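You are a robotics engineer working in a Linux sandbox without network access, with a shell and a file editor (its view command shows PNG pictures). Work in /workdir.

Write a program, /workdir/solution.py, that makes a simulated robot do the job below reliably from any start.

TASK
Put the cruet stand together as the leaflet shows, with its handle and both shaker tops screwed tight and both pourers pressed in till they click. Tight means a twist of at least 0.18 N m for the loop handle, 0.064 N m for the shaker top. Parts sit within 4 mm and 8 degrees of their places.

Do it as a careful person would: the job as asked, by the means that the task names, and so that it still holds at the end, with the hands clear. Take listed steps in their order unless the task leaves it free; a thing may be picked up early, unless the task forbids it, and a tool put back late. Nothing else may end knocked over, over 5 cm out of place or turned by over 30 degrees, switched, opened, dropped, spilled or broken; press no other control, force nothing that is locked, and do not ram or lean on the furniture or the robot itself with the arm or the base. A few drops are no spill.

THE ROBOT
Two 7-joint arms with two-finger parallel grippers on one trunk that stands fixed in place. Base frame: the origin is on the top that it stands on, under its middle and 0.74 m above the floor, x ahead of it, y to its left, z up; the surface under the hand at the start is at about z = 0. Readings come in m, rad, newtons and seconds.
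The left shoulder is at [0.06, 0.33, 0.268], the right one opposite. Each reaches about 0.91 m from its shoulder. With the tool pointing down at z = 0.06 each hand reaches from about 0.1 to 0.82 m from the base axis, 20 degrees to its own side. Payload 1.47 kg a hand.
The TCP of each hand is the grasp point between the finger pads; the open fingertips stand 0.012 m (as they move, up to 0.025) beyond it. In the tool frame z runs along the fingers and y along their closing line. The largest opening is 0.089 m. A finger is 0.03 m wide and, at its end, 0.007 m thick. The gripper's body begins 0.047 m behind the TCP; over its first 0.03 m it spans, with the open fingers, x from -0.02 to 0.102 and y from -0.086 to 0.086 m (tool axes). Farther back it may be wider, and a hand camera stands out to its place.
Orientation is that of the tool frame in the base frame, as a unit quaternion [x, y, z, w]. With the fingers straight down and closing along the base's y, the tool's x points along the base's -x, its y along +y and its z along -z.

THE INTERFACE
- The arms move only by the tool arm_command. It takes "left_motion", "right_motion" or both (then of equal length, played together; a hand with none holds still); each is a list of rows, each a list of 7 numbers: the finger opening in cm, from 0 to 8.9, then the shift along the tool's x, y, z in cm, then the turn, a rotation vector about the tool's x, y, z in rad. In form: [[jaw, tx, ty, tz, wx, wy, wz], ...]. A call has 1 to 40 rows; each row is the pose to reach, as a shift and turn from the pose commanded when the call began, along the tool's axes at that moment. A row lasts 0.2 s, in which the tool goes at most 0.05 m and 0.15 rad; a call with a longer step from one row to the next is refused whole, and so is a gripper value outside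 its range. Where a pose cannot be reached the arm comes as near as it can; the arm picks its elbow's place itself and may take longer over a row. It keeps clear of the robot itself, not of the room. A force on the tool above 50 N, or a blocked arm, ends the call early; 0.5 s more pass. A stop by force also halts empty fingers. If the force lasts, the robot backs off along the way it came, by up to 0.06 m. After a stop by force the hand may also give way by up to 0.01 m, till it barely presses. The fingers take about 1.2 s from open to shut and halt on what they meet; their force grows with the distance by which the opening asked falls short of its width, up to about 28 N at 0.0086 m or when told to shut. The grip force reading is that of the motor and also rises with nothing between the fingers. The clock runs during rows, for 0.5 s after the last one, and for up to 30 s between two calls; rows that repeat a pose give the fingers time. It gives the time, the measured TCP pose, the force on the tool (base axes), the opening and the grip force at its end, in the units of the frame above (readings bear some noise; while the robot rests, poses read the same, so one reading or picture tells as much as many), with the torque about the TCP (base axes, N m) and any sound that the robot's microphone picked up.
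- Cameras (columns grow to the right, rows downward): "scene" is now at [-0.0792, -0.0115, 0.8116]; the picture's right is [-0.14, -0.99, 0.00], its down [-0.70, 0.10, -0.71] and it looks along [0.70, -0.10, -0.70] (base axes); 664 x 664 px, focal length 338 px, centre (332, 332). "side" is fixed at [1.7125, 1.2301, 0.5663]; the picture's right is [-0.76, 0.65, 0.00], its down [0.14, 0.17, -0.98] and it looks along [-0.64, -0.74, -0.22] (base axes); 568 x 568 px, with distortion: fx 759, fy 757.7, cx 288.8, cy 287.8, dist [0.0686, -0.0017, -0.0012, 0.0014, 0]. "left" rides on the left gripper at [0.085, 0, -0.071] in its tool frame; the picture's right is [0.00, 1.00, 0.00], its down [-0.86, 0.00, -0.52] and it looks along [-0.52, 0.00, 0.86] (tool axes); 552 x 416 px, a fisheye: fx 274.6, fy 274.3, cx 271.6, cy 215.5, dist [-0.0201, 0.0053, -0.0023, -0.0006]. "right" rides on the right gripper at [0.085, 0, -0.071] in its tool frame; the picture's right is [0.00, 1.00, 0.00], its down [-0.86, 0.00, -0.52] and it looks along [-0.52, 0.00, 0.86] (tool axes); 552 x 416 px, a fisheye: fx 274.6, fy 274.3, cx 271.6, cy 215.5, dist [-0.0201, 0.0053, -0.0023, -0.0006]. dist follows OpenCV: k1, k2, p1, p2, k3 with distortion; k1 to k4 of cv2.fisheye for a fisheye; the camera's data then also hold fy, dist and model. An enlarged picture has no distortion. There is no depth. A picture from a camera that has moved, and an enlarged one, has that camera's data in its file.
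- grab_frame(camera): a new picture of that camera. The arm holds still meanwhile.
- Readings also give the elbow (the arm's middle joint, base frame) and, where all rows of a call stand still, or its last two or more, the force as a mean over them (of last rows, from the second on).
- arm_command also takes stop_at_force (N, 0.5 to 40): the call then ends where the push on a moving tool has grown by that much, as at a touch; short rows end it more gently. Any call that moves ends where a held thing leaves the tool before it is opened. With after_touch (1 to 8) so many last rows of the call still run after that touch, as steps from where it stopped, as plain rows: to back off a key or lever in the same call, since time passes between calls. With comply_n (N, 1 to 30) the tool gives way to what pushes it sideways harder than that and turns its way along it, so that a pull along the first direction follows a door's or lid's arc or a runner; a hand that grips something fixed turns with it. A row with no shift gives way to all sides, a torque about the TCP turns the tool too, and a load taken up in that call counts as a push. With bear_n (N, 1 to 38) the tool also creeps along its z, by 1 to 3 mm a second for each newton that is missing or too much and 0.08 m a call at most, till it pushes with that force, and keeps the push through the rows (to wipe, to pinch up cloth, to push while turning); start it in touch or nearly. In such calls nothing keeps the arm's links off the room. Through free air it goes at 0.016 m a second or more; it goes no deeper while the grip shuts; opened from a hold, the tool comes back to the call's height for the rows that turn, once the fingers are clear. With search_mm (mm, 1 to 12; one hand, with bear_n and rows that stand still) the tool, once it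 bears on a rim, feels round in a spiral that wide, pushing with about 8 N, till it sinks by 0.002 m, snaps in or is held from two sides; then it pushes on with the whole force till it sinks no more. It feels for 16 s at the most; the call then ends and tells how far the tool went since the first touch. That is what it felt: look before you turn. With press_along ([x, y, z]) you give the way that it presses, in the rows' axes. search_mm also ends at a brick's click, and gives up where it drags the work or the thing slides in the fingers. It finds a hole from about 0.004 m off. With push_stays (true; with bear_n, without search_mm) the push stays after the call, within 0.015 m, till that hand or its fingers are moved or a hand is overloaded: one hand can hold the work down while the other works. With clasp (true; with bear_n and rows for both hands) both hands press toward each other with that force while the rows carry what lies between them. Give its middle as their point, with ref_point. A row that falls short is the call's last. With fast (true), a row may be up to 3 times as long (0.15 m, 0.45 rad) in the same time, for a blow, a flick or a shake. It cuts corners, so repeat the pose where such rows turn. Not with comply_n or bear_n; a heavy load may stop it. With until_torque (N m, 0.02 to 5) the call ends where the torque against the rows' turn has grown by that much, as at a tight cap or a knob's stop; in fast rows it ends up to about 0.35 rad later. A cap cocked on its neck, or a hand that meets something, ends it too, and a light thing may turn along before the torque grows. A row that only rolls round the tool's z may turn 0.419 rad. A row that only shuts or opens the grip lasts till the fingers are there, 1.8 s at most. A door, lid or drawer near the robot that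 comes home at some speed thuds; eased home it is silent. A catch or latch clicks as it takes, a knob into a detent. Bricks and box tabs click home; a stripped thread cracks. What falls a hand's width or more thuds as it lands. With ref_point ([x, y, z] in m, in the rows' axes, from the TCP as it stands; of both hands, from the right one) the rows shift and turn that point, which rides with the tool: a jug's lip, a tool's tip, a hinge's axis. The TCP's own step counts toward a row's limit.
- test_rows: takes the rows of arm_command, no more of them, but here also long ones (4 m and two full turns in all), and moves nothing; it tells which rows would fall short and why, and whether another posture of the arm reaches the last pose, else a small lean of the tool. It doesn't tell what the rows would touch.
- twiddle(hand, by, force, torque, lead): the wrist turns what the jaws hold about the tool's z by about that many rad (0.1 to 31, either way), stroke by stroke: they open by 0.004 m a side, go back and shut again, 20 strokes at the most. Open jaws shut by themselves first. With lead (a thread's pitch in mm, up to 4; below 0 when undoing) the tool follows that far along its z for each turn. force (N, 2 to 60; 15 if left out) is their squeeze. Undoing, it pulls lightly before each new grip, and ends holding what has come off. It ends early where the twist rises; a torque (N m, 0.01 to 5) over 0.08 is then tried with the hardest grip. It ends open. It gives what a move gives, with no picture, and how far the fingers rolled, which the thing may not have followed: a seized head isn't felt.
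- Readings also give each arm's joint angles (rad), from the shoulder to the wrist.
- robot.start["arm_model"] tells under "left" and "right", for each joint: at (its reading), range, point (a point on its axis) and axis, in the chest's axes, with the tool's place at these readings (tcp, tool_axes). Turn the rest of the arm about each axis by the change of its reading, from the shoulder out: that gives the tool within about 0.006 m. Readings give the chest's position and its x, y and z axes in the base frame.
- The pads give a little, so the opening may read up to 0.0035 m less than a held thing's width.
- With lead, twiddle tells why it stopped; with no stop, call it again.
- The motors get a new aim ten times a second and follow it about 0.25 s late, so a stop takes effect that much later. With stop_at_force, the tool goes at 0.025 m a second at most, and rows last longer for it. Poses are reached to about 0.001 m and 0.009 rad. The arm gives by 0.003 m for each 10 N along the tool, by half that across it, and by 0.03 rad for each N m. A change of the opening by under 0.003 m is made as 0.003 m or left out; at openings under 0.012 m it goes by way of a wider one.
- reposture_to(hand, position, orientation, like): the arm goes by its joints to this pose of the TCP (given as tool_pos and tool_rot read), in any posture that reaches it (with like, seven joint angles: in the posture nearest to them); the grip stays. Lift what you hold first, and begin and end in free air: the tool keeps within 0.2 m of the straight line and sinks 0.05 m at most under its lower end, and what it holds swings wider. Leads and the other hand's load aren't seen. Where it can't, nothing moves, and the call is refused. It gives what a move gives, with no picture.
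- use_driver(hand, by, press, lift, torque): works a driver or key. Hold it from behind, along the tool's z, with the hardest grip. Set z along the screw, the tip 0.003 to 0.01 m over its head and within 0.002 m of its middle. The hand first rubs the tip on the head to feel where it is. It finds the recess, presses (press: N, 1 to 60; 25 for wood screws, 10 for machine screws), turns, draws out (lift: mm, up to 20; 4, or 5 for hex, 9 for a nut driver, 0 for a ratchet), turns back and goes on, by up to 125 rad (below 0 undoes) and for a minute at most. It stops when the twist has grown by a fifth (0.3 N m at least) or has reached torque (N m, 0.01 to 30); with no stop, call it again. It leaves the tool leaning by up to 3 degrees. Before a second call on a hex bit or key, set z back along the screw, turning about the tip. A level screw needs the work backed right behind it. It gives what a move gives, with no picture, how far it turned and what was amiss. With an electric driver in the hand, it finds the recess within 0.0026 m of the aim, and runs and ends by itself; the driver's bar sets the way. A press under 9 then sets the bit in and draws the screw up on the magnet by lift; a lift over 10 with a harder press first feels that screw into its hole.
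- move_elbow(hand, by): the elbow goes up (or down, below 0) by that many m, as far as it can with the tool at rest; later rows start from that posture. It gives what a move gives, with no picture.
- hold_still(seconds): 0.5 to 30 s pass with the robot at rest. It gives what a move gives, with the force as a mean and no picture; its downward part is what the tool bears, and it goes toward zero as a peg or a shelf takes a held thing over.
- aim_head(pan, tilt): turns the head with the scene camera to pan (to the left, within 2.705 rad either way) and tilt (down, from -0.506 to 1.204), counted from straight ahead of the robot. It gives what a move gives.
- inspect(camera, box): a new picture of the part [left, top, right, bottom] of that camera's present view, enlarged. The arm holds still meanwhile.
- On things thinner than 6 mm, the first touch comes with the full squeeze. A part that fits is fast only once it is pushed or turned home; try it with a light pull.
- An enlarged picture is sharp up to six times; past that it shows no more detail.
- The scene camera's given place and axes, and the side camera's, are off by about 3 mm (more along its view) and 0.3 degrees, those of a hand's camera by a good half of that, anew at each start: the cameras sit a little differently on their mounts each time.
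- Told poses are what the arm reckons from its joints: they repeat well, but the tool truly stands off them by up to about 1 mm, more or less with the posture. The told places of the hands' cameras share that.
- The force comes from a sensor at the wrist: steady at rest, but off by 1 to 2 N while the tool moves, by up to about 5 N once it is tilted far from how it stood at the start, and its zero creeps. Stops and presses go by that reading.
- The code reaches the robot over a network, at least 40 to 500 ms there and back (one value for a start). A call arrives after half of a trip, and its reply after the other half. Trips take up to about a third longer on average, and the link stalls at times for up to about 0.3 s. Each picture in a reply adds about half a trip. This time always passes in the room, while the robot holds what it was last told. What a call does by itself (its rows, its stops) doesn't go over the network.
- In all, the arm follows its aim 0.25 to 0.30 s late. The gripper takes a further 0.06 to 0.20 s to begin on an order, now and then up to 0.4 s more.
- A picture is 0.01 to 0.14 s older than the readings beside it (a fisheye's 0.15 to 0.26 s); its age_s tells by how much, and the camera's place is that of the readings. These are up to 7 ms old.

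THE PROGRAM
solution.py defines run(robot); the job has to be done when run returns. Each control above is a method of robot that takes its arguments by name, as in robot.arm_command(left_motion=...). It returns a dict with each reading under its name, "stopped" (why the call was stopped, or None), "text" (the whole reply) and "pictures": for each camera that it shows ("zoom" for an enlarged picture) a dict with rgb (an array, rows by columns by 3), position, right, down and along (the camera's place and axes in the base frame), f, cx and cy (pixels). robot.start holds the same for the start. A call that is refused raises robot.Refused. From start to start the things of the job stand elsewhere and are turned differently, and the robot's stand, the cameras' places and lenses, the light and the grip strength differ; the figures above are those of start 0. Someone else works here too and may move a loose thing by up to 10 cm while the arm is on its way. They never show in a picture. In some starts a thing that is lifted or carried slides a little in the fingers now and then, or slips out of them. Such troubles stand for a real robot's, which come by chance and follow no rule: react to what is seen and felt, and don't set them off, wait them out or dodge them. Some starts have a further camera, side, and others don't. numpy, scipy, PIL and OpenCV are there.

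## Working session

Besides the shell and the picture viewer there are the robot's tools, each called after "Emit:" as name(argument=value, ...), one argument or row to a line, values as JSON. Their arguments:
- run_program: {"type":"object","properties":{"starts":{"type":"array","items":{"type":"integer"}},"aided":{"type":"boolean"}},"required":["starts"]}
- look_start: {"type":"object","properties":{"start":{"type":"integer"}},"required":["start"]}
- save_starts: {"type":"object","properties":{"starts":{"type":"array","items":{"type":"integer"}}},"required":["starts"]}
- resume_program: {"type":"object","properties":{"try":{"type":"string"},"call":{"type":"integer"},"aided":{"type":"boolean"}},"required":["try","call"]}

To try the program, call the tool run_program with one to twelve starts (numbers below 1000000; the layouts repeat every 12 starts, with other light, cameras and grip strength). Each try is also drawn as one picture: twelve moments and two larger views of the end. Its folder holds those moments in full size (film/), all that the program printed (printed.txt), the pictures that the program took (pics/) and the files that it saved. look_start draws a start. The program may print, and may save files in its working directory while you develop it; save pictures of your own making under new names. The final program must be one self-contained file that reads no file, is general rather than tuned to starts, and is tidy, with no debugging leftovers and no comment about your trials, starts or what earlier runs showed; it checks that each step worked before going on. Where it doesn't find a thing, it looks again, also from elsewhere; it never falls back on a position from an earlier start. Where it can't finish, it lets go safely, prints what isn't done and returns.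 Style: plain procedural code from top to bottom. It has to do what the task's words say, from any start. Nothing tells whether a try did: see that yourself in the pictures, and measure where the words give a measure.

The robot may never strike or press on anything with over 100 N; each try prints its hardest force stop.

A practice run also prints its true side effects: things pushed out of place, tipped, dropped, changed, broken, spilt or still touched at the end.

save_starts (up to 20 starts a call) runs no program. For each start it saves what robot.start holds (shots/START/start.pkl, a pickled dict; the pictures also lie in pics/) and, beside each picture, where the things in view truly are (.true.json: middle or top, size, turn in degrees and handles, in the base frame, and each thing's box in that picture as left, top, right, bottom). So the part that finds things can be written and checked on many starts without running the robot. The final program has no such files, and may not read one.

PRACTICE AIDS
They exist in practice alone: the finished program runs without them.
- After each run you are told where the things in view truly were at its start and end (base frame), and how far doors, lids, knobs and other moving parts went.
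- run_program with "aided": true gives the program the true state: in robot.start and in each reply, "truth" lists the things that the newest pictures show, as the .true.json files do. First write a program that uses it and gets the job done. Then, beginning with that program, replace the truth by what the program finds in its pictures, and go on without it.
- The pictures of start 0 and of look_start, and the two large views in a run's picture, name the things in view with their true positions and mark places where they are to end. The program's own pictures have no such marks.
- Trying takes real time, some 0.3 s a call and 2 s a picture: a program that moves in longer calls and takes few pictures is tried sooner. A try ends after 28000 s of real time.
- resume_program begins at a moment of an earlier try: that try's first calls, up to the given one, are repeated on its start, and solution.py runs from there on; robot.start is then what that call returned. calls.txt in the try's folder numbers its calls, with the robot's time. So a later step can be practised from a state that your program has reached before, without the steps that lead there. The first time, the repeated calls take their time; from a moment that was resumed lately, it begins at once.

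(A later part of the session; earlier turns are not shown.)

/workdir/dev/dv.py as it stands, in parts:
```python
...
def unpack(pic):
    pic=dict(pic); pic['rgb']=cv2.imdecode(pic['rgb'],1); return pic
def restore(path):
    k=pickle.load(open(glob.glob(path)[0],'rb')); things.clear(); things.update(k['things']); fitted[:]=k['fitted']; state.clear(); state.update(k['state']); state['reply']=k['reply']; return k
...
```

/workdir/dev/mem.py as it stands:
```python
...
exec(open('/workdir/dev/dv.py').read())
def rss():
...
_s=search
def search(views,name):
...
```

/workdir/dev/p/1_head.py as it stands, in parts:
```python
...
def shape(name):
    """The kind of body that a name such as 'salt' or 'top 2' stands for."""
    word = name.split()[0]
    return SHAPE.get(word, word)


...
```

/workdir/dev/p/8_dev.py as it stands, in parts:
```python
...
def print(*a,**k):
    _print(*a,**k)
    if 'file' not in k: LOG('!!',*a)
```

```bash
cd /workdir; cat dev/p/7_run* dev/p/8_dev* dev/dv.py dev/mem.py dev/build.sh dev/brief.sh dev/replay.py
```

```text
STEPS = [
    ('setting out the dish', place_dish), *[('checking the cameras', calibrate, hand) for hand in HANDS],
    ('fitting the carrier', fit_carrier), ('screwing on the handle', fit_handle),
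    *[(f'setting in the {name}', fill_ring, name) for name in ('holder', 'pepper', 'salt')],
    *[(f'screwing on {name}', fit_top, name) for name in ('top 1', 'top 2')],
    *[(f'setting in the {name}', fill_ring, name) for name in ('oil', 'vinegar')],
    *[(f'pressing in {name}', fit_pourer, name) for name in ('pourer 1', 'pourer 2')],
]


def attempt(step, *args):
    """Runs a step and tells whether it worked. After a mishap the hands let go, and everything is looked for afresh."""
    state['failed'].clear()
    for mishaps in range(8):
        try:
            if mishaps or not things:
                for hand in HANDS:
                    let_go(hand)
                survey()
            step(*args)
            return True
        except (RuntimeError, state['robot'].Refused) as mishap:
            print(f'Mishap: {mishap}.')
    return False


def run(robot):
    begin(robot)
    left = list(STEPS)
    while left and attempt(*left[0][1:]):
        del left[0]
    for hand in HANDS * 2:
        try:
            let_go(hand)
            park(hand)
        except (RuntimeError, robot.Refused) as mishap:
            print(f'Mishap: {mishap}.')
    print(f'Not done: {"; ".join(step[0] for step in left)}.' if left else 'The cruet stand is together.')


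# ---- development logger
import sys, re, pickle, time, traceback
NAMES={'cruet stand dish':'dish','ring carrier':'carrier','oil cruet':'oil','vinegar cruet':'vinegar','salt shaker':'salt','pepper shaker':'pepper','toothpick holder':'holder','loop handle':'handle','pourer':'pourer','shaker top':'top'}
DEV=dict(n=0,calls=0,truth=[],pic=None,views=[])
def LOG(*a):
    with open('log.txt','a') as f: print(*a,file=f)
def R1(p): return np.round(np.array(p,float),1).tolist()
def true_poses(truth):
    out=[]
    for t in truth:
        n=NAMES.get(t['name'])
        if not n: continue
        c=np.array(t['centre'])*1000; L=t['size'][2]*1000
        p=np.array([*(c-turn(t['yaw'],t['tilt'])@[0,0,L/2]),t['yaw'],t['tilt']])
        if t['tilt']<10: p=np.array([c[0],c[1],t['foot_top_z'][0]*1000,t['yaw'],t['tilt']])
        if n=='handle' and t['tilt']<10: p[3]+=90
        if n=='carrier': p[:3]+=turn(t['yaw'],0)@[0,8.55,0]
        out.append((n,p,c))
    return out
def versus(name,pose,truth):
    k=name.split()[0]; lying=pose[4]>45; half={'pourer':27,'top':9,'salt':30.5,'pepper':30.5,'holder':34,'handle':48,'oil':55,'vinegar':55}.get(k,0)
    c=pose[:3]+turn(pose[3],pose[4])[:,2]*half*lying
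    cand=[((c-(cc if lying else p[:3])),p) for n,p,cc in true_poses(truth) if n==k]
    if not cand: return ''
    d,p=min(cand,key=lambda a:np.linalg.norm(a[0])); return f'ERR {R1(d)} true yaw {p[3]:.0f} tilt {p[4]:.0f}'
def pack(pic): return {k:(cv2.imencode('.png',v)[1] if k=='rgb' else v) for k,v in pic.items()}
def stash(tag,**more):
    DEV['n']+=1
    pickle.dump(dict(things={k:v.copy() for k,v in things.items()},fitted=list(fitted),state={k:v for k,v in state.items() if k not in('robot','reply')},
        reply={k:v for k,v in state['reply'].items() if k!='pictures'},calls=DEV['calls'],**more),open(f'{tag}{DEV["n"]:03d}.pkl','wb'))
    return DEV['n']
_call=call
def call(control,**args):
    r=_call(control,**args); DEV['calls']+=1
    if control=='inspect':
        DEV['truth']=r.get('truth',[]); DEV['pic']=r['pictures']['zoom']; DEV['views']=DEV['views'][-23:]+[dict(pic=DEV['pic'],truth=DEV['truth'],hand=args['camera'])]
    if control in('arm_command','reposture_to'):
        h=args.get('hand') or ('left' if 'left_motion' in args else 'right')
        extra=[l for l in r['text'].split('\n') if not re.match(r'(time|left|right|chest|head|truth)',l)]
        extra=[re.sub(r'; the commanded pose.*','',e).replace('the force on the tool changed by as much as was asked','TOUCH').replace('the torque grew by the amount asked','TORQUE') for e in extra]
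        f=sys._getframe(1); names=[]
        while f and len(names)<3:
            if f.f_code.co_name not in('send','move','glide'): names.append(f.f_code.co_name)
            f=f.f_back
        p=actual(h); p[3]=wrap(p[3])
        LOG(f"#{DEV['calls']} {r['time']:.0f} {'<'.join(names[:2])} {h[0]} {R1(p)} F{r[h+'_ft_force']} T{r[h+'_ft_torque'][2]} w{r[h+'_gripper_width']*1000:.1f}",np.round(r[h+'_joint angles'],2).tolist(),*[e[:400] for e in extra])
    return r
_locate=locate
def locate(view,name,pose,cover):
    pose,rate=_locate(view,name,pose,cover)
    n=stash('k',pic=pack(DEV['pic']),name=name,truth=DEV['truth'],eye=view['eye'],axes=view['axes'],found=(pose,rate),cover=cover.astype(np.float16))
    LOG(f'   LOOK k{n:03d} {name} {R1(pose)} rate {rate:.2f} moved {np.linalg.norm(pose[:2]-things[name][:2]):.1f}',versus(name,pose,DEV['truth']))
    return pose,rate
_check_hold=check_hold
def check_hold(hand):
    held=state['held'][hand]; before=held['foot'].copy(); _check_hold(hand); view=DEV['view']; pose,rate=DEV['climb']; name=held['name']; tcp,tool=measured(hand)
    n=stash('k',pic=pack(DEV['pic']),name=name,truth=DEV['truth'],eye=view['eye'],axes=view['axes'],found=(pose,rate),cover=fingers(hand).astype(np.float16))
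    LOG(f'   INHAND k{n:03d} {name} shift',R1((pose[:3]-tcp-tool@before)@turn(actual(hand)[3],0)),f'rate {rate:.2f}',versus(name,pose,DEV['truth']))
_climb=climb
def climb(*a,**k):
    DEV['climb']=_climb(*a,**k); return DEV['climb']
_photo=photo
def photo(hand,place,size):
    view=_photo(hand,place,size); DEV['views'][-1].update(eye=view['eye'],axes=view['axes']); DEV['view']=view; return view
_identify=identify
def identify(views):
    t=time.process_time(); n=stash('s',views=[dict(v,pic=pack(v['pic'])) for v in DEV['views']]); missing=_identify(views)
    truth=[t_ for v in DEV['views'] for t_ in v['truth']]
    LOG(f'   SURVEY s{n:03d} missing {missing} {time.process_time()-t:.0f} s')
    for k,p in things.items(): LOG('      ',k,R1(p),versus(k,p,truth))
    return missing
_search=search
def search(views,name):
    pose,rate=_search(views,name); LOG(f'      search {name} {rate:.2f}'); return pose,rate
_best=best
def best(hand,poses,opening,points):
    p,g=_best(hand,poses,opening,points)
    if sys._getframe(1).f_code.co_name=='grasp': LOG('   GRASP',hand,R1(p),'gap',round(g,1),'opening',opening)
    return p,g
_lower=lower
def lower(hand,goal,clear,force=5):
    s=_lower(hand,goal,clear,force); LOG('   LOWER short',round(s,1),'aside',R1((actual(hand)-goal)[:3]@turn(goal[3],0))[:2]); return s
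_feel=feel_for_seat
def feel_for_seat(hand,goal,sunk,force):
    c=DEV['calls']; _feel(hand,goal,sunk,force)
    if DEV['calls']>c: LOG('   FEEL calls',DEV['calls']-c,R1((actual(hand)-goal)[:3]@turn(goal[3],0)))
_attempt=attempt
def attempt(step,*args):
    n=stash('a'); LOG(f'== STEP {step.__name__} {args} a{n:03d} after call {DEV["calls"]}'); ok=_attempt(step,*args)
    if step.__name__=='calibrate': LOG('   CAL',R1(state['lens'][args[0]]['eye']))
    return ok
_print=print
def print(*a,**k):
    _print(*a,**k)
    if 'file' not in k: LOG('!!',*a)
import os
os.environ.setdefault('PARTS','1_head 2_arm 3_move 4_see 5_find 6_task')
exec(open('/workdir/dev/vis.py').read())
src=open('/workdir/dev/p/8_dev.py').read()
exec(src[src.index('def R1'):src.index('def pack')])
def unpack(pic):
    pic=dict(pic); pic['rgb']=cv2.imdecode(pic['rgb'],1); return pic
def restore(path):
    k=pickle.load(open(glob.glob(path)[0],'rb')); things.clear(); things.update(k['things']); fitted[:]=k['fitted']; state.clear(); state.update(k['state']); state['reply']=k['reply']; return k
def sviews(k):
    V=[prepare(unpack(v['pic'])) for v in k['views']]
    for v,s in zip(V,k['views']):
        v.update({a:s[a] for a in('eye','axes') if a in s})
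    return V,[t for v in k['views'] for t in v['truth']]
def kview(k):
    v=prepare(unpack(k['pic'])); v.update({a:k[a] for a in('eye','axes') if a in k}); return v
def bestviews(V,p,n=2):
    ok=[v for v in V if all(20<a<v['rgb'].shape[0]-20 for a in project(v,np.array(p[:3],float)))]
    return sorted(ok,key=lambda v:np.linalg.norm(v['eye']-p[:3]))[:n]
def show(run,ns,size=330,cols=3,margin=1.9):
    ims=[]
    for n in ns:
        k=restore(f'/workdir/runs/{run}/k{n:03d}.pkl'); v=kview(k); p,r=k['found']
        m=in_sight(v,edges(k['name']),p,k['cover'].astype(float))
        ims.append(label(draw(v,[(m,p)],size,margin=margin,gain=1.1),f"k{n} {k['name']} {r:.2f}"))
    sheet(ims,cols)
import sys,resource,time
exec(open('/workdir/dev/dv.py').read())
def rss():
k=restore(sys.argv[1]); print('start',rss()); V,T=sviews(k); print('views',rss(),V[0]['rgb'].shape)
_s=search
def search(views,name):
    t=time.process_time(); p,r=_s(views,name); print(name,R1(p),round(r,2),rss(),round(time.process_time()-t,1),versus(name,p,T)); return p,r
t=time.process_time(); print(identify(V),time.process_time()-t)
cd /workdir; cat dev/p/1_head.py dev/p/2_arm.py dev/p/3_move.py dev/p/4_see.py dev/p/5_find.py dev/p/6_task.py dev/p/7_run.py > solution.py
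for f in "$@"; do cat dev/p/$f.py >> solution.py; done; python3 -m py_compile solution.py
#!/bin/bash
# usage: brief.sh RUN [pattern]
grep -v '^#' /workdir/runs/$1/log.txt | grep -v '^       [a-z]' | sed -e 's/\.0\b//g' -e 's/, /,/g' -e 's/ true yaw/ y/' -e 's/ tilt 0$//' -e 's/^ *//' -e 's/ opening [0-9]*//' | cut -c1-150
"""kinematic replay of the travels of a logged run: usage replay.py RUN [v]"""
import sys,re
exec(open('/workdir/dev/dv.py').read())
run='runs/'+sys.argv[1]; verbose=len(sys.argv)>2
ks=sorted(glob.glob(run+'/[ak]*.pkl'),key=lambda f:int(f[-7:-4]))
K=[(pickle.load(open(f,'rb'))['calls'],f) for f in ks]
k=restore(ks[0]); J={h:reading(h,'joint angles') for h in HANDS}; P={h:state['pose'][h].copy() for h in HANDS}
leaf=pickle.load(open(ks[2],'rb'))['things']['leaflet']
def true_room(hand, joints):
    _, _, points, axes = forward(hand, joints)
    upper = axes[:, 2] * np.sign(((points[:, 3] - points[:, 1]) * axes[:, 2]).sum(1, keepdims=True))
    facing = heading(np.degrees(joints[:, 0]) * (-1 if hand == 'left' else 1))
    inward = np.cross(facing, [0, 0, 1 if hand == 'left' else -1])
    balls = [points[:, 1] + a * upper + max(0, 69 - 0.38 * a) * inward for a in range(5, 240, 26)]
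    return cKDTree(placed(skin('leaflet'), leaf)).query(np.array(balls))[0].min(0) - 69
S=dict(gap=99,rep=0,short=0,j5=9)
def reading(hand,what): return J[hand].copy()
def width(hand): return 30
def glide(hand,goal,*a,**k):
    c=np.vstack([P[hand],goal])
    for a,b in zip(c,c[1:]):
        n=int(max(np.linalg.norm(b[:3]-a[:3])/15,np.abs(b[3:]-a[3:]).max()/4))+2
        for p in np.linspace(a,b,n)[1:]:
            j,s=follow(hand,J[hand][None],p[None],3); J[hand]=j[0]; S['gap']=min(S['gap'],true_room(hand,j)[0]); S['short']=max(S['short'],s[0]); S['j5']=min(S['j5'],j[0,5])
    P[hand]=state['pose'][hand]=c[-1]
def call(control,hand,like,**k):
    S['gap']=min(S['gap'],true_room(hand,np.linspace(J[hand],like,8)).min()); J[hand]=np.array(like); S['rep']+=1+1000*bool(state['held'][hand]); return dict(stopped=None)
L=[m for m in (re.match(r'#(\d+) \d+ (\S+) ([lr]) (\[.*?\]) F.*? w[\d.]+ ?(\[.*?\])?',l) for l in open(run+'/log.txt')) if m]
bad=[];err=[]
for i,m in enumerate(L):
    n=int(m[1]); hand='left' if m[3]=='l' else 'right'; tag=m[2]
    if tag.startswith(('straighten','set_elbow')): continue
    if tag.startswith('travel') and i+1<len(L) and L[i+1][2]==tag and int(L[i+1][1])==n+1 and L[i+1][3]==m[3]: continue
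    restore([f for c,f in K if c<=n][-1]); things['leaflet']=leaf; state['pose']=dict(P); state['failed']=[]
    loaded=tag.split('<')[-1] in('deliver','put_down','place_dish')
    state['held']={h:None for h in HANDS}
    if loaded: state['held'][hand]=dict(name='top 1',foot=np.array([0,0,30.]),axes=np.eye(3))
    goal=np.array(eval(m[4])); S.update(gap=99,short=0,j5=9)
    if tag.startswith('travel'):
        goal=within_wrist(hand,goal)
        try: travel(hand,goal)
        except RuntimeError as e: bad.append(f'{n}:NOWAY'); glide(hand,goal)
        if m[5]: err.append(J[hand]-eval(m[5]))
    else:
        goal[3]=P[hand][3]+wrap(goal[3]-P[hand][3]+(1 if 'fit_handle' not in tag else 0)*0) if abs(wrap(goal[3]-P[hand][3]))<170 else within_wrist(hand,goal)[3]; glide(hand,goal)
    if S['gap']<1 or S['short']>3 or S['j5']<0.15: bad.append(f"{n}{m[3]}:{tag[:14]}:{S['gap']:.0f}"+(f"/short{S['short']:.0f}" if S['short']>3 else '')+(f"/j5 {S['j5']:.1f}" if S['j5']<.15 else ''))
    if verbose and m[5]: print(n,tag,m[3],goal.round(),J[hand].round(1),m[5],round(S['gap']))
print(run,'repostures',S['rep'],'j0 err rms/max',np.std(np.array(err)[:,0]).round(2),np.abs(np.array(err)[:,0]).max().round(2),len(bad),' '.join(bad[:40]))
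```

```bash
cd /workdir; cat dev/vis.py | head -60; ls runs/040_start37 | head -30; ls runs/040_start37/pics | head; ls shots | tr '\n' ' '
```

```text
import pickle,types,numpy as np,json,glob,cv2,time,sys
from PIL import Image
np.set_printoptions(precision=2,suppress=True,linewidth=220)
import os
for f in os.environ.get('PARTS','1_head 2_arm 3_move 4_see').split(): exec(compile(open(f'/workdir/dev/p/{f}.py').read(),f,'exec'))
def loadpic(path):
    c=json.load(open(path.replace('.png','.json'))); c['rgb']=np.array(Image.open(path).convert('RGB')); return c
def loadk(path):
    k=pickle.load(open(path,'rb')); k['pic']['rgb']=cv2.imdecode(k['pic']['rgb'],1); return k
def draw(view,items,size=400,crop=None,gain=1.3,margin=1.25):
    pts=[outline(view,m,np.array([p],float)) for m,p in items]
    U=np.concatenate([o[0][0][o[3][0]>0] for o in pts]); V=np.concatenate([o[1][0][o[3][0]>0] for o in pts])
    if crop is None and len(U): crop=((U.min()+U.max())/2,(V.min()+V.max())/2,max(np.ptp(U),np.ptp(V))*margin/2+3)
    if crop is None: crop=(view['cx'],view['cy'],view['cx'])
    k=size/2/crop[2]; M=np.array([[k,0,size/2-k*crop[0]],[0,k,size/2-k*crop[1]]])
    im=np.clip(cv2.warpAffine(view['rgb'].astype(np.float32),M,(size,size),flags=cv2.INTER_CUBIC)*gain,0,255).astype(np.uint8)
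    for u,v in zip(U,V): cv2.circle(im,(int(16*(k*u+M[0,2])),int(16*(k*v+M[1,2]))),16,(255,0,255),-1,cv2.LINE_AA,4)
    return im
def sheet(ims,cols,path='/tmp/m.png'):
    ims=list(ims); ims+=[ims[0]*0]*(-len(ims)%cols)
    Image.fromarray(np.vstack([np.hstack(ims[i:i+cols]) for i in range(0,len(ims),cols)])).save(path)
def label(im,t): cv2.putText(im,t,(3,13),0,0.45,(0,255,255),1,cv2.LINE_AA); return im
NAMES={'cruet stand dish':'dish','ring carrier':'carrier','oil cruet':'oil','vinegar cruet':'vinegar','salt shaker':'salt','pepper shaker':'pepper','toothpick holder':'holder','loop handle':'handle','pourer':'pourer','shaker top':'top'}
def true_poses(truth):
    out=[]
    for t in truth:
        n=NAMES.get(t['name'])
        if not n: continue
        c=np.array(t['centre'])*1000; L=t['size'][2]*1000
        p=np.array([*(c-turn(t['yaw'],t['tilt'])@[0,0,L/2]),t['yaw'],t['tilt']])
        if t['tilt']<10: p=np.array([c[0],c[1],t['foot_top_z'][0]*1000,t['yaw'],0])
        if n=='handle' and t['tilt']<10: p[3]+=90
        if n=='carrier': p[:3]+=turn(t['yaw'],0)@[0,8.55,0]
        if not any(n==m and np.linalg.norm(c-d)<12 for m,_,d in out): out.append((n,p,c))
    return out
a001.pkl
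calls.txt
film
film.png
log.txt
pics
printed.txt
s002.pkl
s003.pkl
s004.pkl
s005.pkl
s006.pkl
s007.pkl
s008.pkl
s009.pkl
s010.pkl
s011.pkl
s012.pkl
s013.pkl
s014.pkl
s015.pkl
s016.pkl
s017.pkl
s018.pkl
s019.pkl
s020.pkl
s021.pkl
s022.pkl
s023.pkl
s024.pkl
000_left.json
000_left.png
000_right.json
000_right.png
000_scene.json
000_scene.png
000_side.json
000_side.png
002_zoom.json
002_zoom.png
0 1 10 11 2 3 4 5 6 7 8 9 
```

```bash
cd /workdir; cat > /tmp/u.py <<'E'
exec(open('/workdir/dev/dv.py').read())
k=restore('runs/040_start37/s002.pkl')
ims=[cv2.resize(unpack(v['pic'])['rgb'],(240,240)) for v in k['views']]
rows=[np.hstack(ims[i:i+6]) for i in range(0,24,6)]
cv2.imwrite('/tmp/m.png',np.vstack(rows)[...,::-1])
E
python3 /tmp/u.py
```

```text
(no output)
```

View /tmp/m.png

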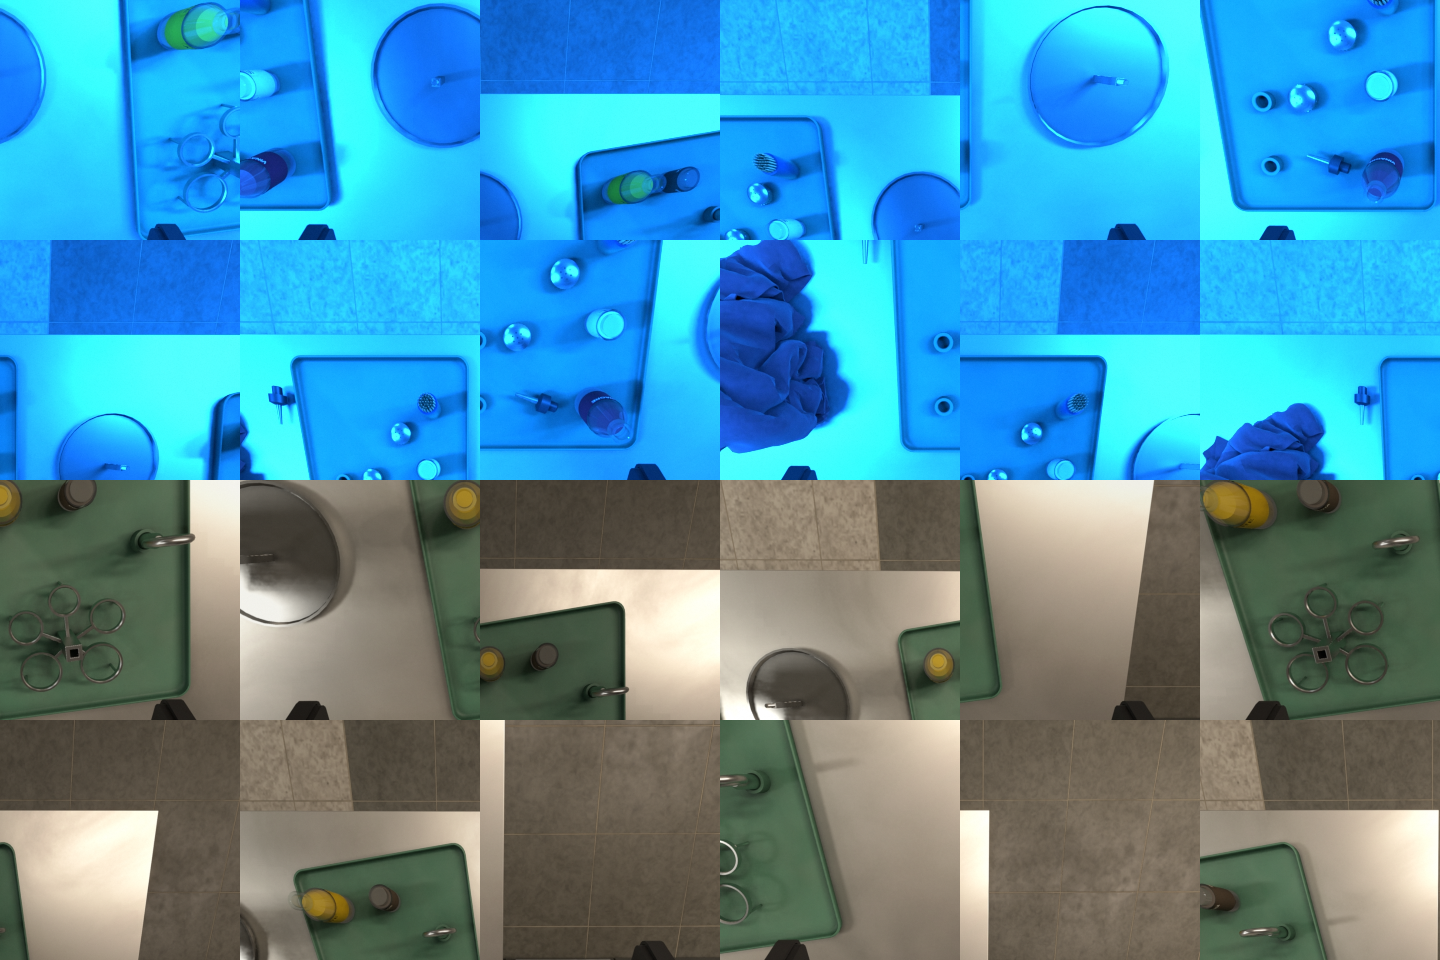

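```bash
cd /workdir; cat > /tmp/u.py <<'E'
import cv2,numpy as np,glob
ims=[cv2.resize(cv2.imread(f'runs/040_start37/pics/000_{c}.png'),(440,360)) for c in ('left','right','scene')]
cv2.imwrite('/tmp/m.png',np.hstack(ims))
for f in sorted(glob.glob('runs/0[34]*_start*/pics/000_left.png')):
    print(f[5:-18], *[cv2.imread(f.replace('left',c)).mean((0,1))[::-1].round() for c in('left','right','scene')])
E
python3 /tmp/u.py | tail -50; cat runs/040_start37/pics/000_left.json
```

```text
032_start0 [142. 135. 118.] [120. 116. 102.] [143. 133. 119.]
032_start4 [132. 130. 119.] [114. 108.  96.] [123. 118. 109.]
032_start7 [102. 100.  89.] [119. 117. 106.] [116. 111. 101.]
034_start1 [119. 114. 101.] [118. 109.  90.] [123. 115.  99.]
034_start10 [126. 119. 103.] [101.  94.  79.] [118. 111.  98.]
034_start11 [120. 114. 100.] [127. 124. 111.] [139. 138. 126.]
034_start2 [134. 127. 110.] [142. 134. 115.] [145. 133. 118.]
034_start3 [119. 114. 101.] [116. 108.  94.] [111. 106.  97.]
034_start5 [120. 115. 105.] [95. 92. 84.] [120. 117. 108.]
034_start6 [139. 131. 113.] [125. 121. 102.] [136. 136. 122.]
034_start8 [116. 113. 103.] [100.  98.  89.] [131. 125. 115.]
034_start9 [102.  94.  83.] [136. 129. 115.] [131. 124. 112.]
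035_start11 [120. 114.  99.] [127. 124. 111.] [139. 138. 126.]
035_start4 [132. 130. 119.] [114. 108.  96.] [123. 118. 109.]
036_start11 [120. 114.  99.] [127. 124. 111.] [139. 138. 126.]
037_start25 [141. 133. 120.] [138. 131. 117.] [118. 118. 112.]
037_start27 [123. 123. 113.] [140. 136. 120.] [135. 132. 123.]
037_start28 [139. 133. 120.] [145. 135. 119.] [126. 119. 107.]
037_start30 [123. 124. 116.] [103. 105.  94.] [123. 120. 110.]
037_start31 [117. 114. 101.] [105.  97.  87.] [120. 112. 102.]
037_start32 [117. 115. 108.] [139. 130. 112.] [140. 135. 127.]
037_start34 [139. 128. 109.] [ 96. 103.  95.] [135. 124. 108.]
037_start35 [157. 153. 141.] [124. 114.  98.] [142. 129. 115.]
038_start25 [141. 133. 120.] [138. 131. 117.] [118. 118. 112.]
038_start30 [123. 124. 116.] [103. 105.  94.] [123. 120. 110.]
038_start34 [139. 128. 109.] [ 96. 103.  95.] [135. 124. 108.]
038_start35 [157. 153. 141.] [124. 114.  98.] [142. 129. 115.]
039_start29 [107. 104.  96.] [121. 115. 102.] [97. 95. 90.]
039_start30 [123. 124. 116.] [103. 105.  94.] [123. 120. 110.]
039_start35 [157. 153. 141.] [124. 114.  98.] [142. 129. 115.]
040_start36 [122. 123. 112.] [136. 124. 104.] [117. 110.  98.]
040_start37 [ 34. 156. 218.] [111. 107.  94.] [110. 107. 100.]
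040_start38 [128. 121. 109.] [130. 125. 113.] [130. 125. 117.]
040_start41 [134. 125. 109.] [144. 135. 120.] [136. 130. 119.]
040_start42 [132. 128. 117.] [106. 104.  95.] [126. 118. 108.]
040_start43 [105. 104.  95.] [113. 103.  90.] [148. 132. 116.]
040_start45 [97. 91. 84.] [133. 127. 113.] [115. 112. 106.]
040_start47 [123. 112.  99.] [107. 103.  93.] [135. 124. 115.]
{"position": [0.3167, 0.4989, 0.3797], "right": [0.0014, 1.0, -0.0011], "down": [0.8568, -0.0006, 0.5157], "along": [0.5157, -0.0016, -0.8568], "f": 274.6, "cx": 271.6, "cy": 215.5, "fy": 274.3, "dist": [-0.0201, 0.0053, -0.0023, -0.0006], "model": "fisheye", "age_s": 0.235}
```

View /tmp/m.png

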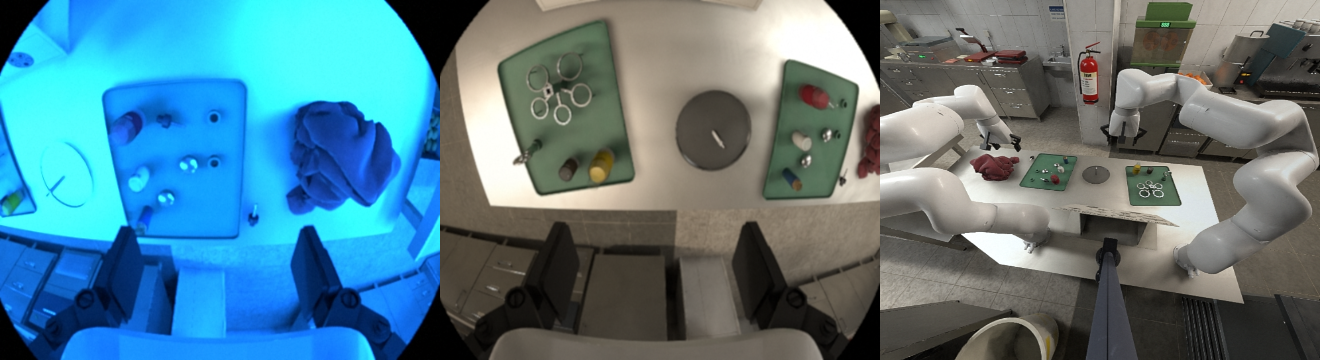

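Emit:
save_starts(
  starts=[200,201,202,203,204,205,206,207,208,209,210,211,212,213,214,215,216,217,218,219],
)

```text
shots/200: start.pkl, pics/000_scene.true.json, pics/000_right.true.json, pics/000_left.true.json, pics/000_side.true.json
shots/201: start.pkl, pics/000_scene.true.json, pics/000_right.true.json, pics/000_left.true.json, pics/000_side.true.json
shots/202: start.pkl, pics/000_scene.true.json, pics/000_right.true.json, pics/000_left.true.json, pics/000_side.true.json
shots/203: start.pkl, pics/000_scene.true.json, pics/000_right.true.json, pics/000_left.true.json, pics/000_side.true.json
shots/204: start.pkl, pics/000_scene.true.json, pics/000_right.true.json, pics/000_left.true.json, pics/000_side.true.json
shots/205: start.pkl, pics/000_scene.true.json, pics/000_right.true.json, pics/000_left.true.json, pics/000_side.true.json
shots/206: start.pkl, pics/000_scene.true.json, pics/000_right.true.json, pics/000_left.true.json, pics/000_side.true.json
shots/207: start.pkl, pics/000_scene.true.json, pics/000_right.true.json, pics/000_left.true.json, pics/000_side.true.json
shots/208: start.pkl, pics/000_scene.true.json, pics/000_right.true.json, pics/000_left.true.json, pics/000_side.true.json
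shots/209: start.pkl, pics/000_scene.true.json, pics/000_right.true.json, pics/000_left.true.json, pics/000_side.true.json
shots/210: start.pkl, pics/000_scene.true.json, pics/000_right.true.json, pics/000_left.true.json, pics/000_side.true.json
shots/211: start.pkl, pics/000_scene.true.json, pics/000_right.true.json, pics/000_left.true.json, pics/000_side.true.json
shots/212: start.pkl, pics/000_scene.true.json, pics/000_right.true.json, pics/000_left.true.json, pics/000_side.true.json
shots/213: start.pkl, pics/000_scene.true.json, pics/000_right.true.json, pics/000_left.true.json, pics/000_side.true.json
shots/214: start.pkl, pics/000_scene.true.json, pics/000_right.true.json, pics/000_left.true.json, pics/000_side.true.json
shots/215: start.pkl, pics/000_scene.true.json, pics/000_right.true.json, pics/000_left.true.json, pics/000_side.true.json
shots/216: start.pkl, pics/000_scene.true.json, pics/000_right.true.json, pics/000_left.true.json, pics/000_side.true.json
shots/217: start.pkl, pics/000_scene.true.json, pics/000_right.true.json, pics/000_left.true.json, pics/000_side.true.json
shots/218: start.pkl, pics/000_scene.true.json, pics/000_right.true.json, pics/000_left.true.json, pics/000_side.true.json
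shots/219: start.pkl, pics/000_scene.true.json, pics/000_right.true.json, pics/000_left.true.json, pics/000_side.true.json
```

```bash
cd /workdir; cat > /tmp/u.py <<'E'
import cv2,numpy as np,glob,sys
for s in range(int(sys.argv[1]),int(sys.argv[2])):
    out=[]
    for c in('left','right','scene','side'):
        im=cv2.imread(f'shots/{s}/pics/000_{c}.png')
        if im is None: continue
        m=im.mean((0,1))[::-1]; g=im.astype(np.float32).mean(2)
        out.append(f'{m.round()} n{np.median(np.abs(cv2.Laplacian(g,-1))):.1f}')
    print(s,*out)
E
python3 /tmp/u.py 200 220
```

```text
200 [139. 135. 122.] n3.7 [131. 128. 115.] n3.0 [136. 125. 113.] n4.0 [128. 119. 104.] n2.7
201 [128. 122. 108.] n2.3 [119. 116. 101.] n4.7 [115. 111. 100.] n5.7 [105.  97.  82.] n5.0
202 [119. 118. 108.] n4.3 [105. 107. 100.] n3.3 [119. 109. 101.] n2.7 [90. 88. 81.] n4.0
203 [131. 134. 132.] n2.3 [113. 111. 100.] n2.3 [131. 128. 124.] n3.7 [107. 102.  96.] n3.0
204 [123. 121. 114.] n3.7 [135. 133. 126.] n4.0 [123. 118. 112.] n2.3 [96. 96. 91.] n5.0
205 [107. 106. 102.] n1.7 [90. 88. 81.] n3.3 [114. 112. 106.] n4.3 [93. 88. 79.] n2.3
206 [126. 120. 112.] n3.0 [124. 117. 106.] n2.3 [131. 128. 122.] n3.7 [90. 84. 77.] n4.3
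207 [123. 124. 115.] n3.3 [149. 143. 127.] n2.7 [130. 128. 119.] n5.3 [94. 88. 77.] n3.7
208 [131. 122. 105.] n5.0 [135. 125. 108.] n4.3 [131. 118. 102.] n5.7 [128. 113.  93.] n4.0
209 [116. 114. 109.] n2.0 [119. 120. 113.] n2.0 [137. 132. 129.] n3.7 [101.  98.  94.] n5.7
210 [130. 126. 113.] n3.3 [122. 114.  98.] n2.7 [123. 112.  99.] n4.3 [94. 90. 81.] n4.3
211 [95. 94. 87.] n1.7 [124. 125. 117.] n3.7 [141. 139. 134.] n3.0 [107. 109. 102.] n3.0
212 [128. 122. 107.] n2.0 [126. 120. 101.] n2.0 [125. 115. 101.] n6.3 [117. 100.  81.] n4.7
213 [134. 127. 110.] n4.7 [109. 105.  91.] n2.0 [111. 104.  94.] n4.3 [63. 56. 45.] n2.7
214 [116. 113. 102.] n3.3 [123. 121. 108.] n2.7 [119. 116. 107.] n2.7 [86. 82. 72.] n6.0
215 [120. 118. 112.] n3.0 [ 97. 100.  95.] n3.0 [100.  96.  93.] n3.3 [78. 78. 73.] n4.3
216 [136. 130. 119.] n3.3 [116. 113. 103.] n3.0 [135. 130. 121.] n3.7 [97. 93. 86.] n2.7
217 [138. 128. 115.] n5.0 [114. 109.  95.] n4.7 [123. 115. 101.] n4.3 [98. 90. 77.] n4.3
218 [123. 121. 115.] n2.3 [122. 124. 115.] n3.3 [128. 115. 105.] n6.0 [92. 87. 80.] n4.3
219 [123. 122. 111.] n2.0 [111. 110.  98.] n2.0 [132. 133. 125.] n5.3 [96. 93. 81.] n3.7
```

Emit:
save_starts(
  starts=[220,221,222,223,224,225,226,227,228,229,230,231,232,233,234,235,236,237,238,239],
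)

```text
shots/220: start.pkl, pics/000_scene.true.json, pics/000_right.true.json, pics/000_left.true.json, pics/000_side.true.json
shots/221: start.pkl, pics/000_scene.true.json, pics/000_right.true.json, pics/000_left.true.json, pics/000_side.true.json
shots/222: start.pkl, pics/000_scene.true.json, pics/000_right.true.json, pics/000_left.true.json, pics/000_side.true.json
shots/223: start.pkl, pics/000_scene.true.json, pics/000_right.true.json, pics/000_left.true.json, pics/000_side.true.json
shots/224: start.pkl, pics/000_scene.true.json, pics/000_right.true.json, pics/000_left.true.json, pics/000_side.true.json
shots/225: start.pkl, pics/000_scene.true.json, pics/000_right.true.json, pics/000_left.true.json, pics/000_side.true.json
shots/226: start.pkl, pics/000_scene.true.json, pics/000_right.true.json, pics/000_left.true.json, pics/000_side.true.json
shots/227: start.pkl, pics/000_scene.true.json, pics/000_right.true.json, pics/000_left.true.json, pics/000_side.true.json
shots/228: start.pkl, pics/000_scene.true.json, pics/000_right.true.json, pics/000_left.true.json, pics/000_side.true.json
shots/229: start.pkl, pics/000_scene.true.json, pics/000_right.true.json, pics/000_left.true.json, pics/000_side.true.json
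shots/230: start.pkl, pics/000_scene.true.json, pics/000_right.true.json, pics/000_left.true.json, pics/000_side.true.json
shots/231: start.pkl, pics/000_scene.true.json, pics/000_right.true.json, pics/000_left.true.json, pics/000_side.true.json
shots/232: start.pkl, pics/000_scene.true.json, pics/000_right.true.json, pics/000_left.true.json, pics/000_side.true.json
shots/233: start.pkl, pics/000_scene.true.json, pics/000_right.true.json, pics/000_left.true.json, pics/000_side.true.json
shots/234: start.pkl, pics/000_scene.true.json, pics/000_right.true.json, pics/000_left.true.json, pics/000_side.true.json
shots/235: start.pkl, pics/000_scene.true.json, pics/000_right.true.json, pics/000_left.true.json, pics/000_side.true.json
shots/236: start.pkl, pics/000_scene.true.json, pics/000_right.true.json, pics/000_left.true.json, pics/000_side.true.json
shots/237: start.pkl, pics/000_scene.true.json, pics/000_right.true.json, pics/000_left.true.json, pics/000_side.true.json
shots/238: start.pkl, pics/000_scene.true.json, pics/000_right.true.json, pics/000_left.true.json, pics/000_side.true.json
shots/239: start.pkl, pics/000_scene.true.json, pics/000_right.true.json, pics/000_left.true.json, pics/000_side.true.json
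```

Emit:
save_starts(
  starts=[240,241,242,243,244,245,246,247,248,249,250,251,252,253,254,255,256,257,258,259],
)

```text
shots/240: start.pkl, pics/000_scene.true.json, pics/000_right.true.json, pics/000_left.true.json, pics/000_side.true.json
shots/241: start.pkl, pics/000_scene.true.json, pics/000_right.true.json, pics/000_left.true.json, pics/000_side.true.json
shots/242: start.pkl, pics/000_scene.true.json, pics/000_right.true.json, pics/000_left.true.json, pics/000_side.true.json
shots/243: start.pkl, pics/000_scene.true.json, pics/000_right.true.json, pics/000_left.true.json, pics/000_side.true.json
shots/244: start.pkl, pics/000_scene.true.json, pics/000_right.true.json, pics/000_left.true.json, pics/000_side.true.json
shots/245: start.pkl, pics/000_scene.true.json, pics/000_right.true.json, pics/000_left.true.json, pics/000_side.true.json
shots/246: start.pkl, pics/000_scene.true.json, pics/000_right.true.json, pics/000_left.true.json, pics/000_side.true.json
shots/247: start.pkl, pics/000_scene.true.json, pics/000_right.true.json, pics/000_left.true.json, pics/000_side.true.json
shots/248: start.pkl, pics/000_scene.true.json, pics/000_right.true.json, pics/000_left.true.json, pics/000_side.true.json
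shots/249: start.pkl, pics/000_scene.true.json, pics/000_right.true.json, pics/000_left.true.json, pics/000_side.true.json
shots/250: start.pkl, pics/000_scene.true.json, pics/000_right.true.json, pics/000_left.true.json, pics/000_side.true.json
shots/251: start.pkl, pics/000_scene.true.json, pics/000_right.true.json, pics/000_left.true.json, pics/000_side.true.json
shots/252: start.pkl, pics/000_scene.true.json, pics/000_right.true.json, pics/000_left.true.json, pics/000_side.true.json
shots/253: start.pkl, pics/000_scene.true.json, pics/000_right.true.json, pics/000_left.true.json, pics/000_side.true.json
shots/254: start.pkl, pics/000_scene.true.json, pics/000_right.true.json, pics/000_left.true.json, pics/000_side.true.json
shots/255: start.pkl, pics/000_scene.true.json, pics/000_right.true.json, pics/000_left.true.json, pics/000_side.true.json
shots/256: start.pkl, pics/000_scene.true.json, pics/000_right.true.json, pics/000_left.true.json, pics/000_side.true.json
shots/257: start.pkl, pics/000_scene.true.json, pics/000_right.true.json, pics/000_left.true.json, pics/000_side.true.json
shots/258: start.pkl, pics/000_scene.true.json, pics/000_right.true.json, pics/000_left.true.json, pics/000_side.true.json
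shots/259: start.pkl, pics/000_scene.true.json, pics/000_right.true.json, pics/000_left.true.json, pics/000_side.true.json
```

```bash
cd /workdir; python3 /tmp/u.py 220 260 | sed 's/\. / /g; s/\.\]/]/g'
```

```text
220 [125 126 118] n2.3 [120 118 109] n2.3 [127 122 117] n3.7 [93 91 84] n4.3
221 [138 133 119] n2.3 [140 135 122] n2.3 [126 117 104] n5.0 [93 93 87] n2.7
222 [115 109  97] n3.7 [107 106  96] n2.3 [116 111 100] n5.3 [132 124 108] n4.7
223 [106 107  99] n3.3 [111 110 102] n2.3 [120 118 111] n3.0 [101  95  86] n3.7
224 [109 105  92] n2.0 [114 111  95] n2.7 [121 117 106] n5.3 [91 88 76] n3.0
225 [119 112 101] n2.0 [115 113 105] n2.7 [134 126 115] n3.7 [89 84 75] n4.0
226 [120 118 112] n3.0 [125 124 115] n3.7 [123 117 112] n3.7 [96 95 92] n3.0
227 [125 118 103] n2.3 [126 120 102] n4.3 [150 138 117] n4.3 [114 110  84] n5.0
228 [106 103  98] n4.0 [130 125 117] n1.7 [118 119 117] n2.7 [99 92 85] n2.3
229 [112 104  90] n3.7 [92 88 75] n2.7 [120 112  99] n2.7 [106  96  80] n5.7
230 [133 127 113] n5.3 [109 108  97] n4.0 [135 131 121] n4.3 [114 106  93] n3.7
231 [96 92 81] n2.7 [112 105  94] n3.7 [110 104  94] n5.7 [89 84 74] n5.3
232 [111 106  90] n4.7 [104 101  85] n3.7 [112 107  95] n2.3 [100  94  81] n3.7
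233 [140 127 106] n2.0 [135 119  98] n4.7 [136 127 108] n3.0 [105  99  84] n5.3
234 [133 126 111] n3.3 [143 142 129] n4.0 [131 125 115] n3.7 [110 105  96] n3.3
235 [133 130 114] n3.0 [125 119 104] n3.0 [114 106  94] n5.7 [97 92 82] n4.0
236 [105 111 109] n4.7 [122 117 105] n3.0 [119 113 102] n2.7 [114 104  98] n4.0
237 [124 120 109] n2.0 [127 118 103] n3.0 [119 112 104] n2.7 [94 86 77] n3.0
238 [127 120 111] n2.3 [107 104  95] n2.3 [123 118 115] n6.3 [112 106  97] n3.7
239 [106 103  93] n2.7 [126 117 101] n3.0 [119 111  97] n3.3 [86 79 66] n3.0
240 [122 115 106] n3.3 [135 128 112] n3.7 [147 140 129] n4.0 [117 111 103] n5.0
241 [126 118 106] n2.0 [117 116 103] n2.3 [123 119 110] n4.0 [114 108  94] n3.7
242 [109 108 100] n1.7 [118 110  98] n3.0 [122 111 100] n6.7 [99 91 82] n3.3
243 [145 144 131] n5.0 [149 136 116] n3.3 [140 135 122] n6.3 [112 103  89] n4.3
244 [125 117 105] n3.0 [119 114 102] n2.7 [130 121 111] n5.7 [118 108  96] n4.0
245 [132 123 109] n3.7 [121 113 100] n4.3 [127 119 111] n4.7 [106 100  89] n3.7
246 [125 122 111] n3.0 [129 120 101] n3.3 [117 111 100] n5.3 [93 92 84] n6.3
247 [119 114  99] n2.0 [119 113  94] n3.3 [142 132 114] n6.3 [106  96  79] n5.0
248 [118 114 100] n3.3 [117 110  93] n5.3 [125 116 102] n6.3 [109 102  86] n6.0
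249 [138 132 117] n2.0 [122 118 102] n2.7 [114 107  93] n4.7 [100  96  85] n3.0
250 [98 98 89] n4.3 [119 118 111] n2.0 [110 107 100] n3.7 [85 83 76] n4.0
251 [118 114 107] n2.3 [117 120 114] n2.0 [135 134 127] n2.3 [118 120 112] n3.0
252 [135 123 110] n3.7 [111 105  94] n5.3 [122 103  89] n7.0 [92 84 74] n3.3
253 [128 128 123] n2.3 [104 104  98] n2.0 [104 106 105] n3.0 [88 84 78] n3.0
254 [121 120 112] n5.3 [121 117 105] n2.3 [120 118 112] n4.3 [89 84 75] n2.7
255 [134 131 118] n2.3 [129 132 122] n3.7 [118 117 108] n3.7 [92 86 76] n5.3
256 [104 100  92] n4.3 [97 94 85] n4.0 [125 121 116] n4.7 [97 92 83] n4.3
257 [123 124 118] n4.7 [124 124 117] n4.7 [124 116 107] n3.3 [90 92 89] n4.7
258 [125 116 103] n3.3 [121 117 105] n2.0 [92 89 82] n3.7 [84 82 79] n6.7
259 [124 122 108] n4.3 [121 111  96] n4.3 [114 106  96] n3.7 [98 93 83] n3.0
```

```bash
cd /workdir; cat > /tmp/u.py <<'E'
import cv2,numpy as np,glob,sys
F=[f for f in sorted(glob.glob('shots/2??/pics/000_left.png'))]; F+= [f.replace('left','right') for f in F]+['runs/040_start37/pics/000_left.png']
A=[]
for f in F:
    im=cv2.imread(f)[...,::-1].astype(float); h,w=im.shape[:2]
    row=[]
    for part in (im, im[-h//12:, w//3:-w//3], im[-h//3:]):
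        p=part.reshape(-1,3); p=p[(p.min(1)>3)&(p.max(1)<250)&(p.max(1)>40)]
        L=np.log(p); row+= [*np.median(L[:,:2]-L[:,1:],0), np.median(L.mean(1))]
    A.append(row)
A=np.array(A); np.set_printoptions(precision=3,suppress=True,linewidth=200)
print(A[:-1].mean(0)); print(A[:-1].std(0)); print(A[:-1].min(0)); print(A[:-1].max(0)); print(A[-1]); print(np.corrcoef(A[:-1].T).round(2))
ims=[cv2.resize(cv2.imread(f),(276,208)) for f in F[:120:6]]
cv2.imwrite('/tmp/m.png',np.vstack([np.hstack(ims[i:i+5]) for i in range(0,20,5)]))
E
python3 /tmp/u.py
```

```text
[0.055 0.116 4.738 0.042 0.078 4.681 0.067 0.124 4.48 ]
[0.034 0.041 0.094 0.037 0.047 0.144 0.034 0.043 0.102]
[-0.039  0.014  4.415 -0.06  -0.065  4.323 -0.033  0.015  4.211]
[0.149 0.215 4.958 0.137 0.169 5.062 0.15  0.219 4.814]
[-1.843 -0.766  4.183 -2.03  -0.806  4.184 -1.915 -0.758  4.195]
[[ 1.    0.76 -0.16  0.95  0.72  0.02  0.95  0.69  0.03]
 [ 0.76  1.   -0.16  0.72  0.9  -0.03  0.76  0.95 -0.08]
 [-0.16 -0.16  1.   -0.12 -0.11  0.61 -0.11 -0.08  0.43]
 [ 0.95  0.72 -0.12  1.    0.79 -0.06  0.9   0.65 -0.02]
 [ 0.72  0.9  -0.11  0.79  1.   -0.11  0.7   0.85 -0.11]
 [ 0.02 -0.03  0.61 -0.06 -0.11  1.    0.   -0.06  0.51]
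 [ 0.95  0.76 -0.11  0.9   0.7   0.    1.    0.77 -0.12]
 [ 0.69  0.95 -0.08  0.65  0.85 -0.06  0.77  1.   -0.2 ]
 [ 0.03 -0.08  0.43 -0.02 -0.11  0.51 -0.12 -0.2   1.  ]]
```

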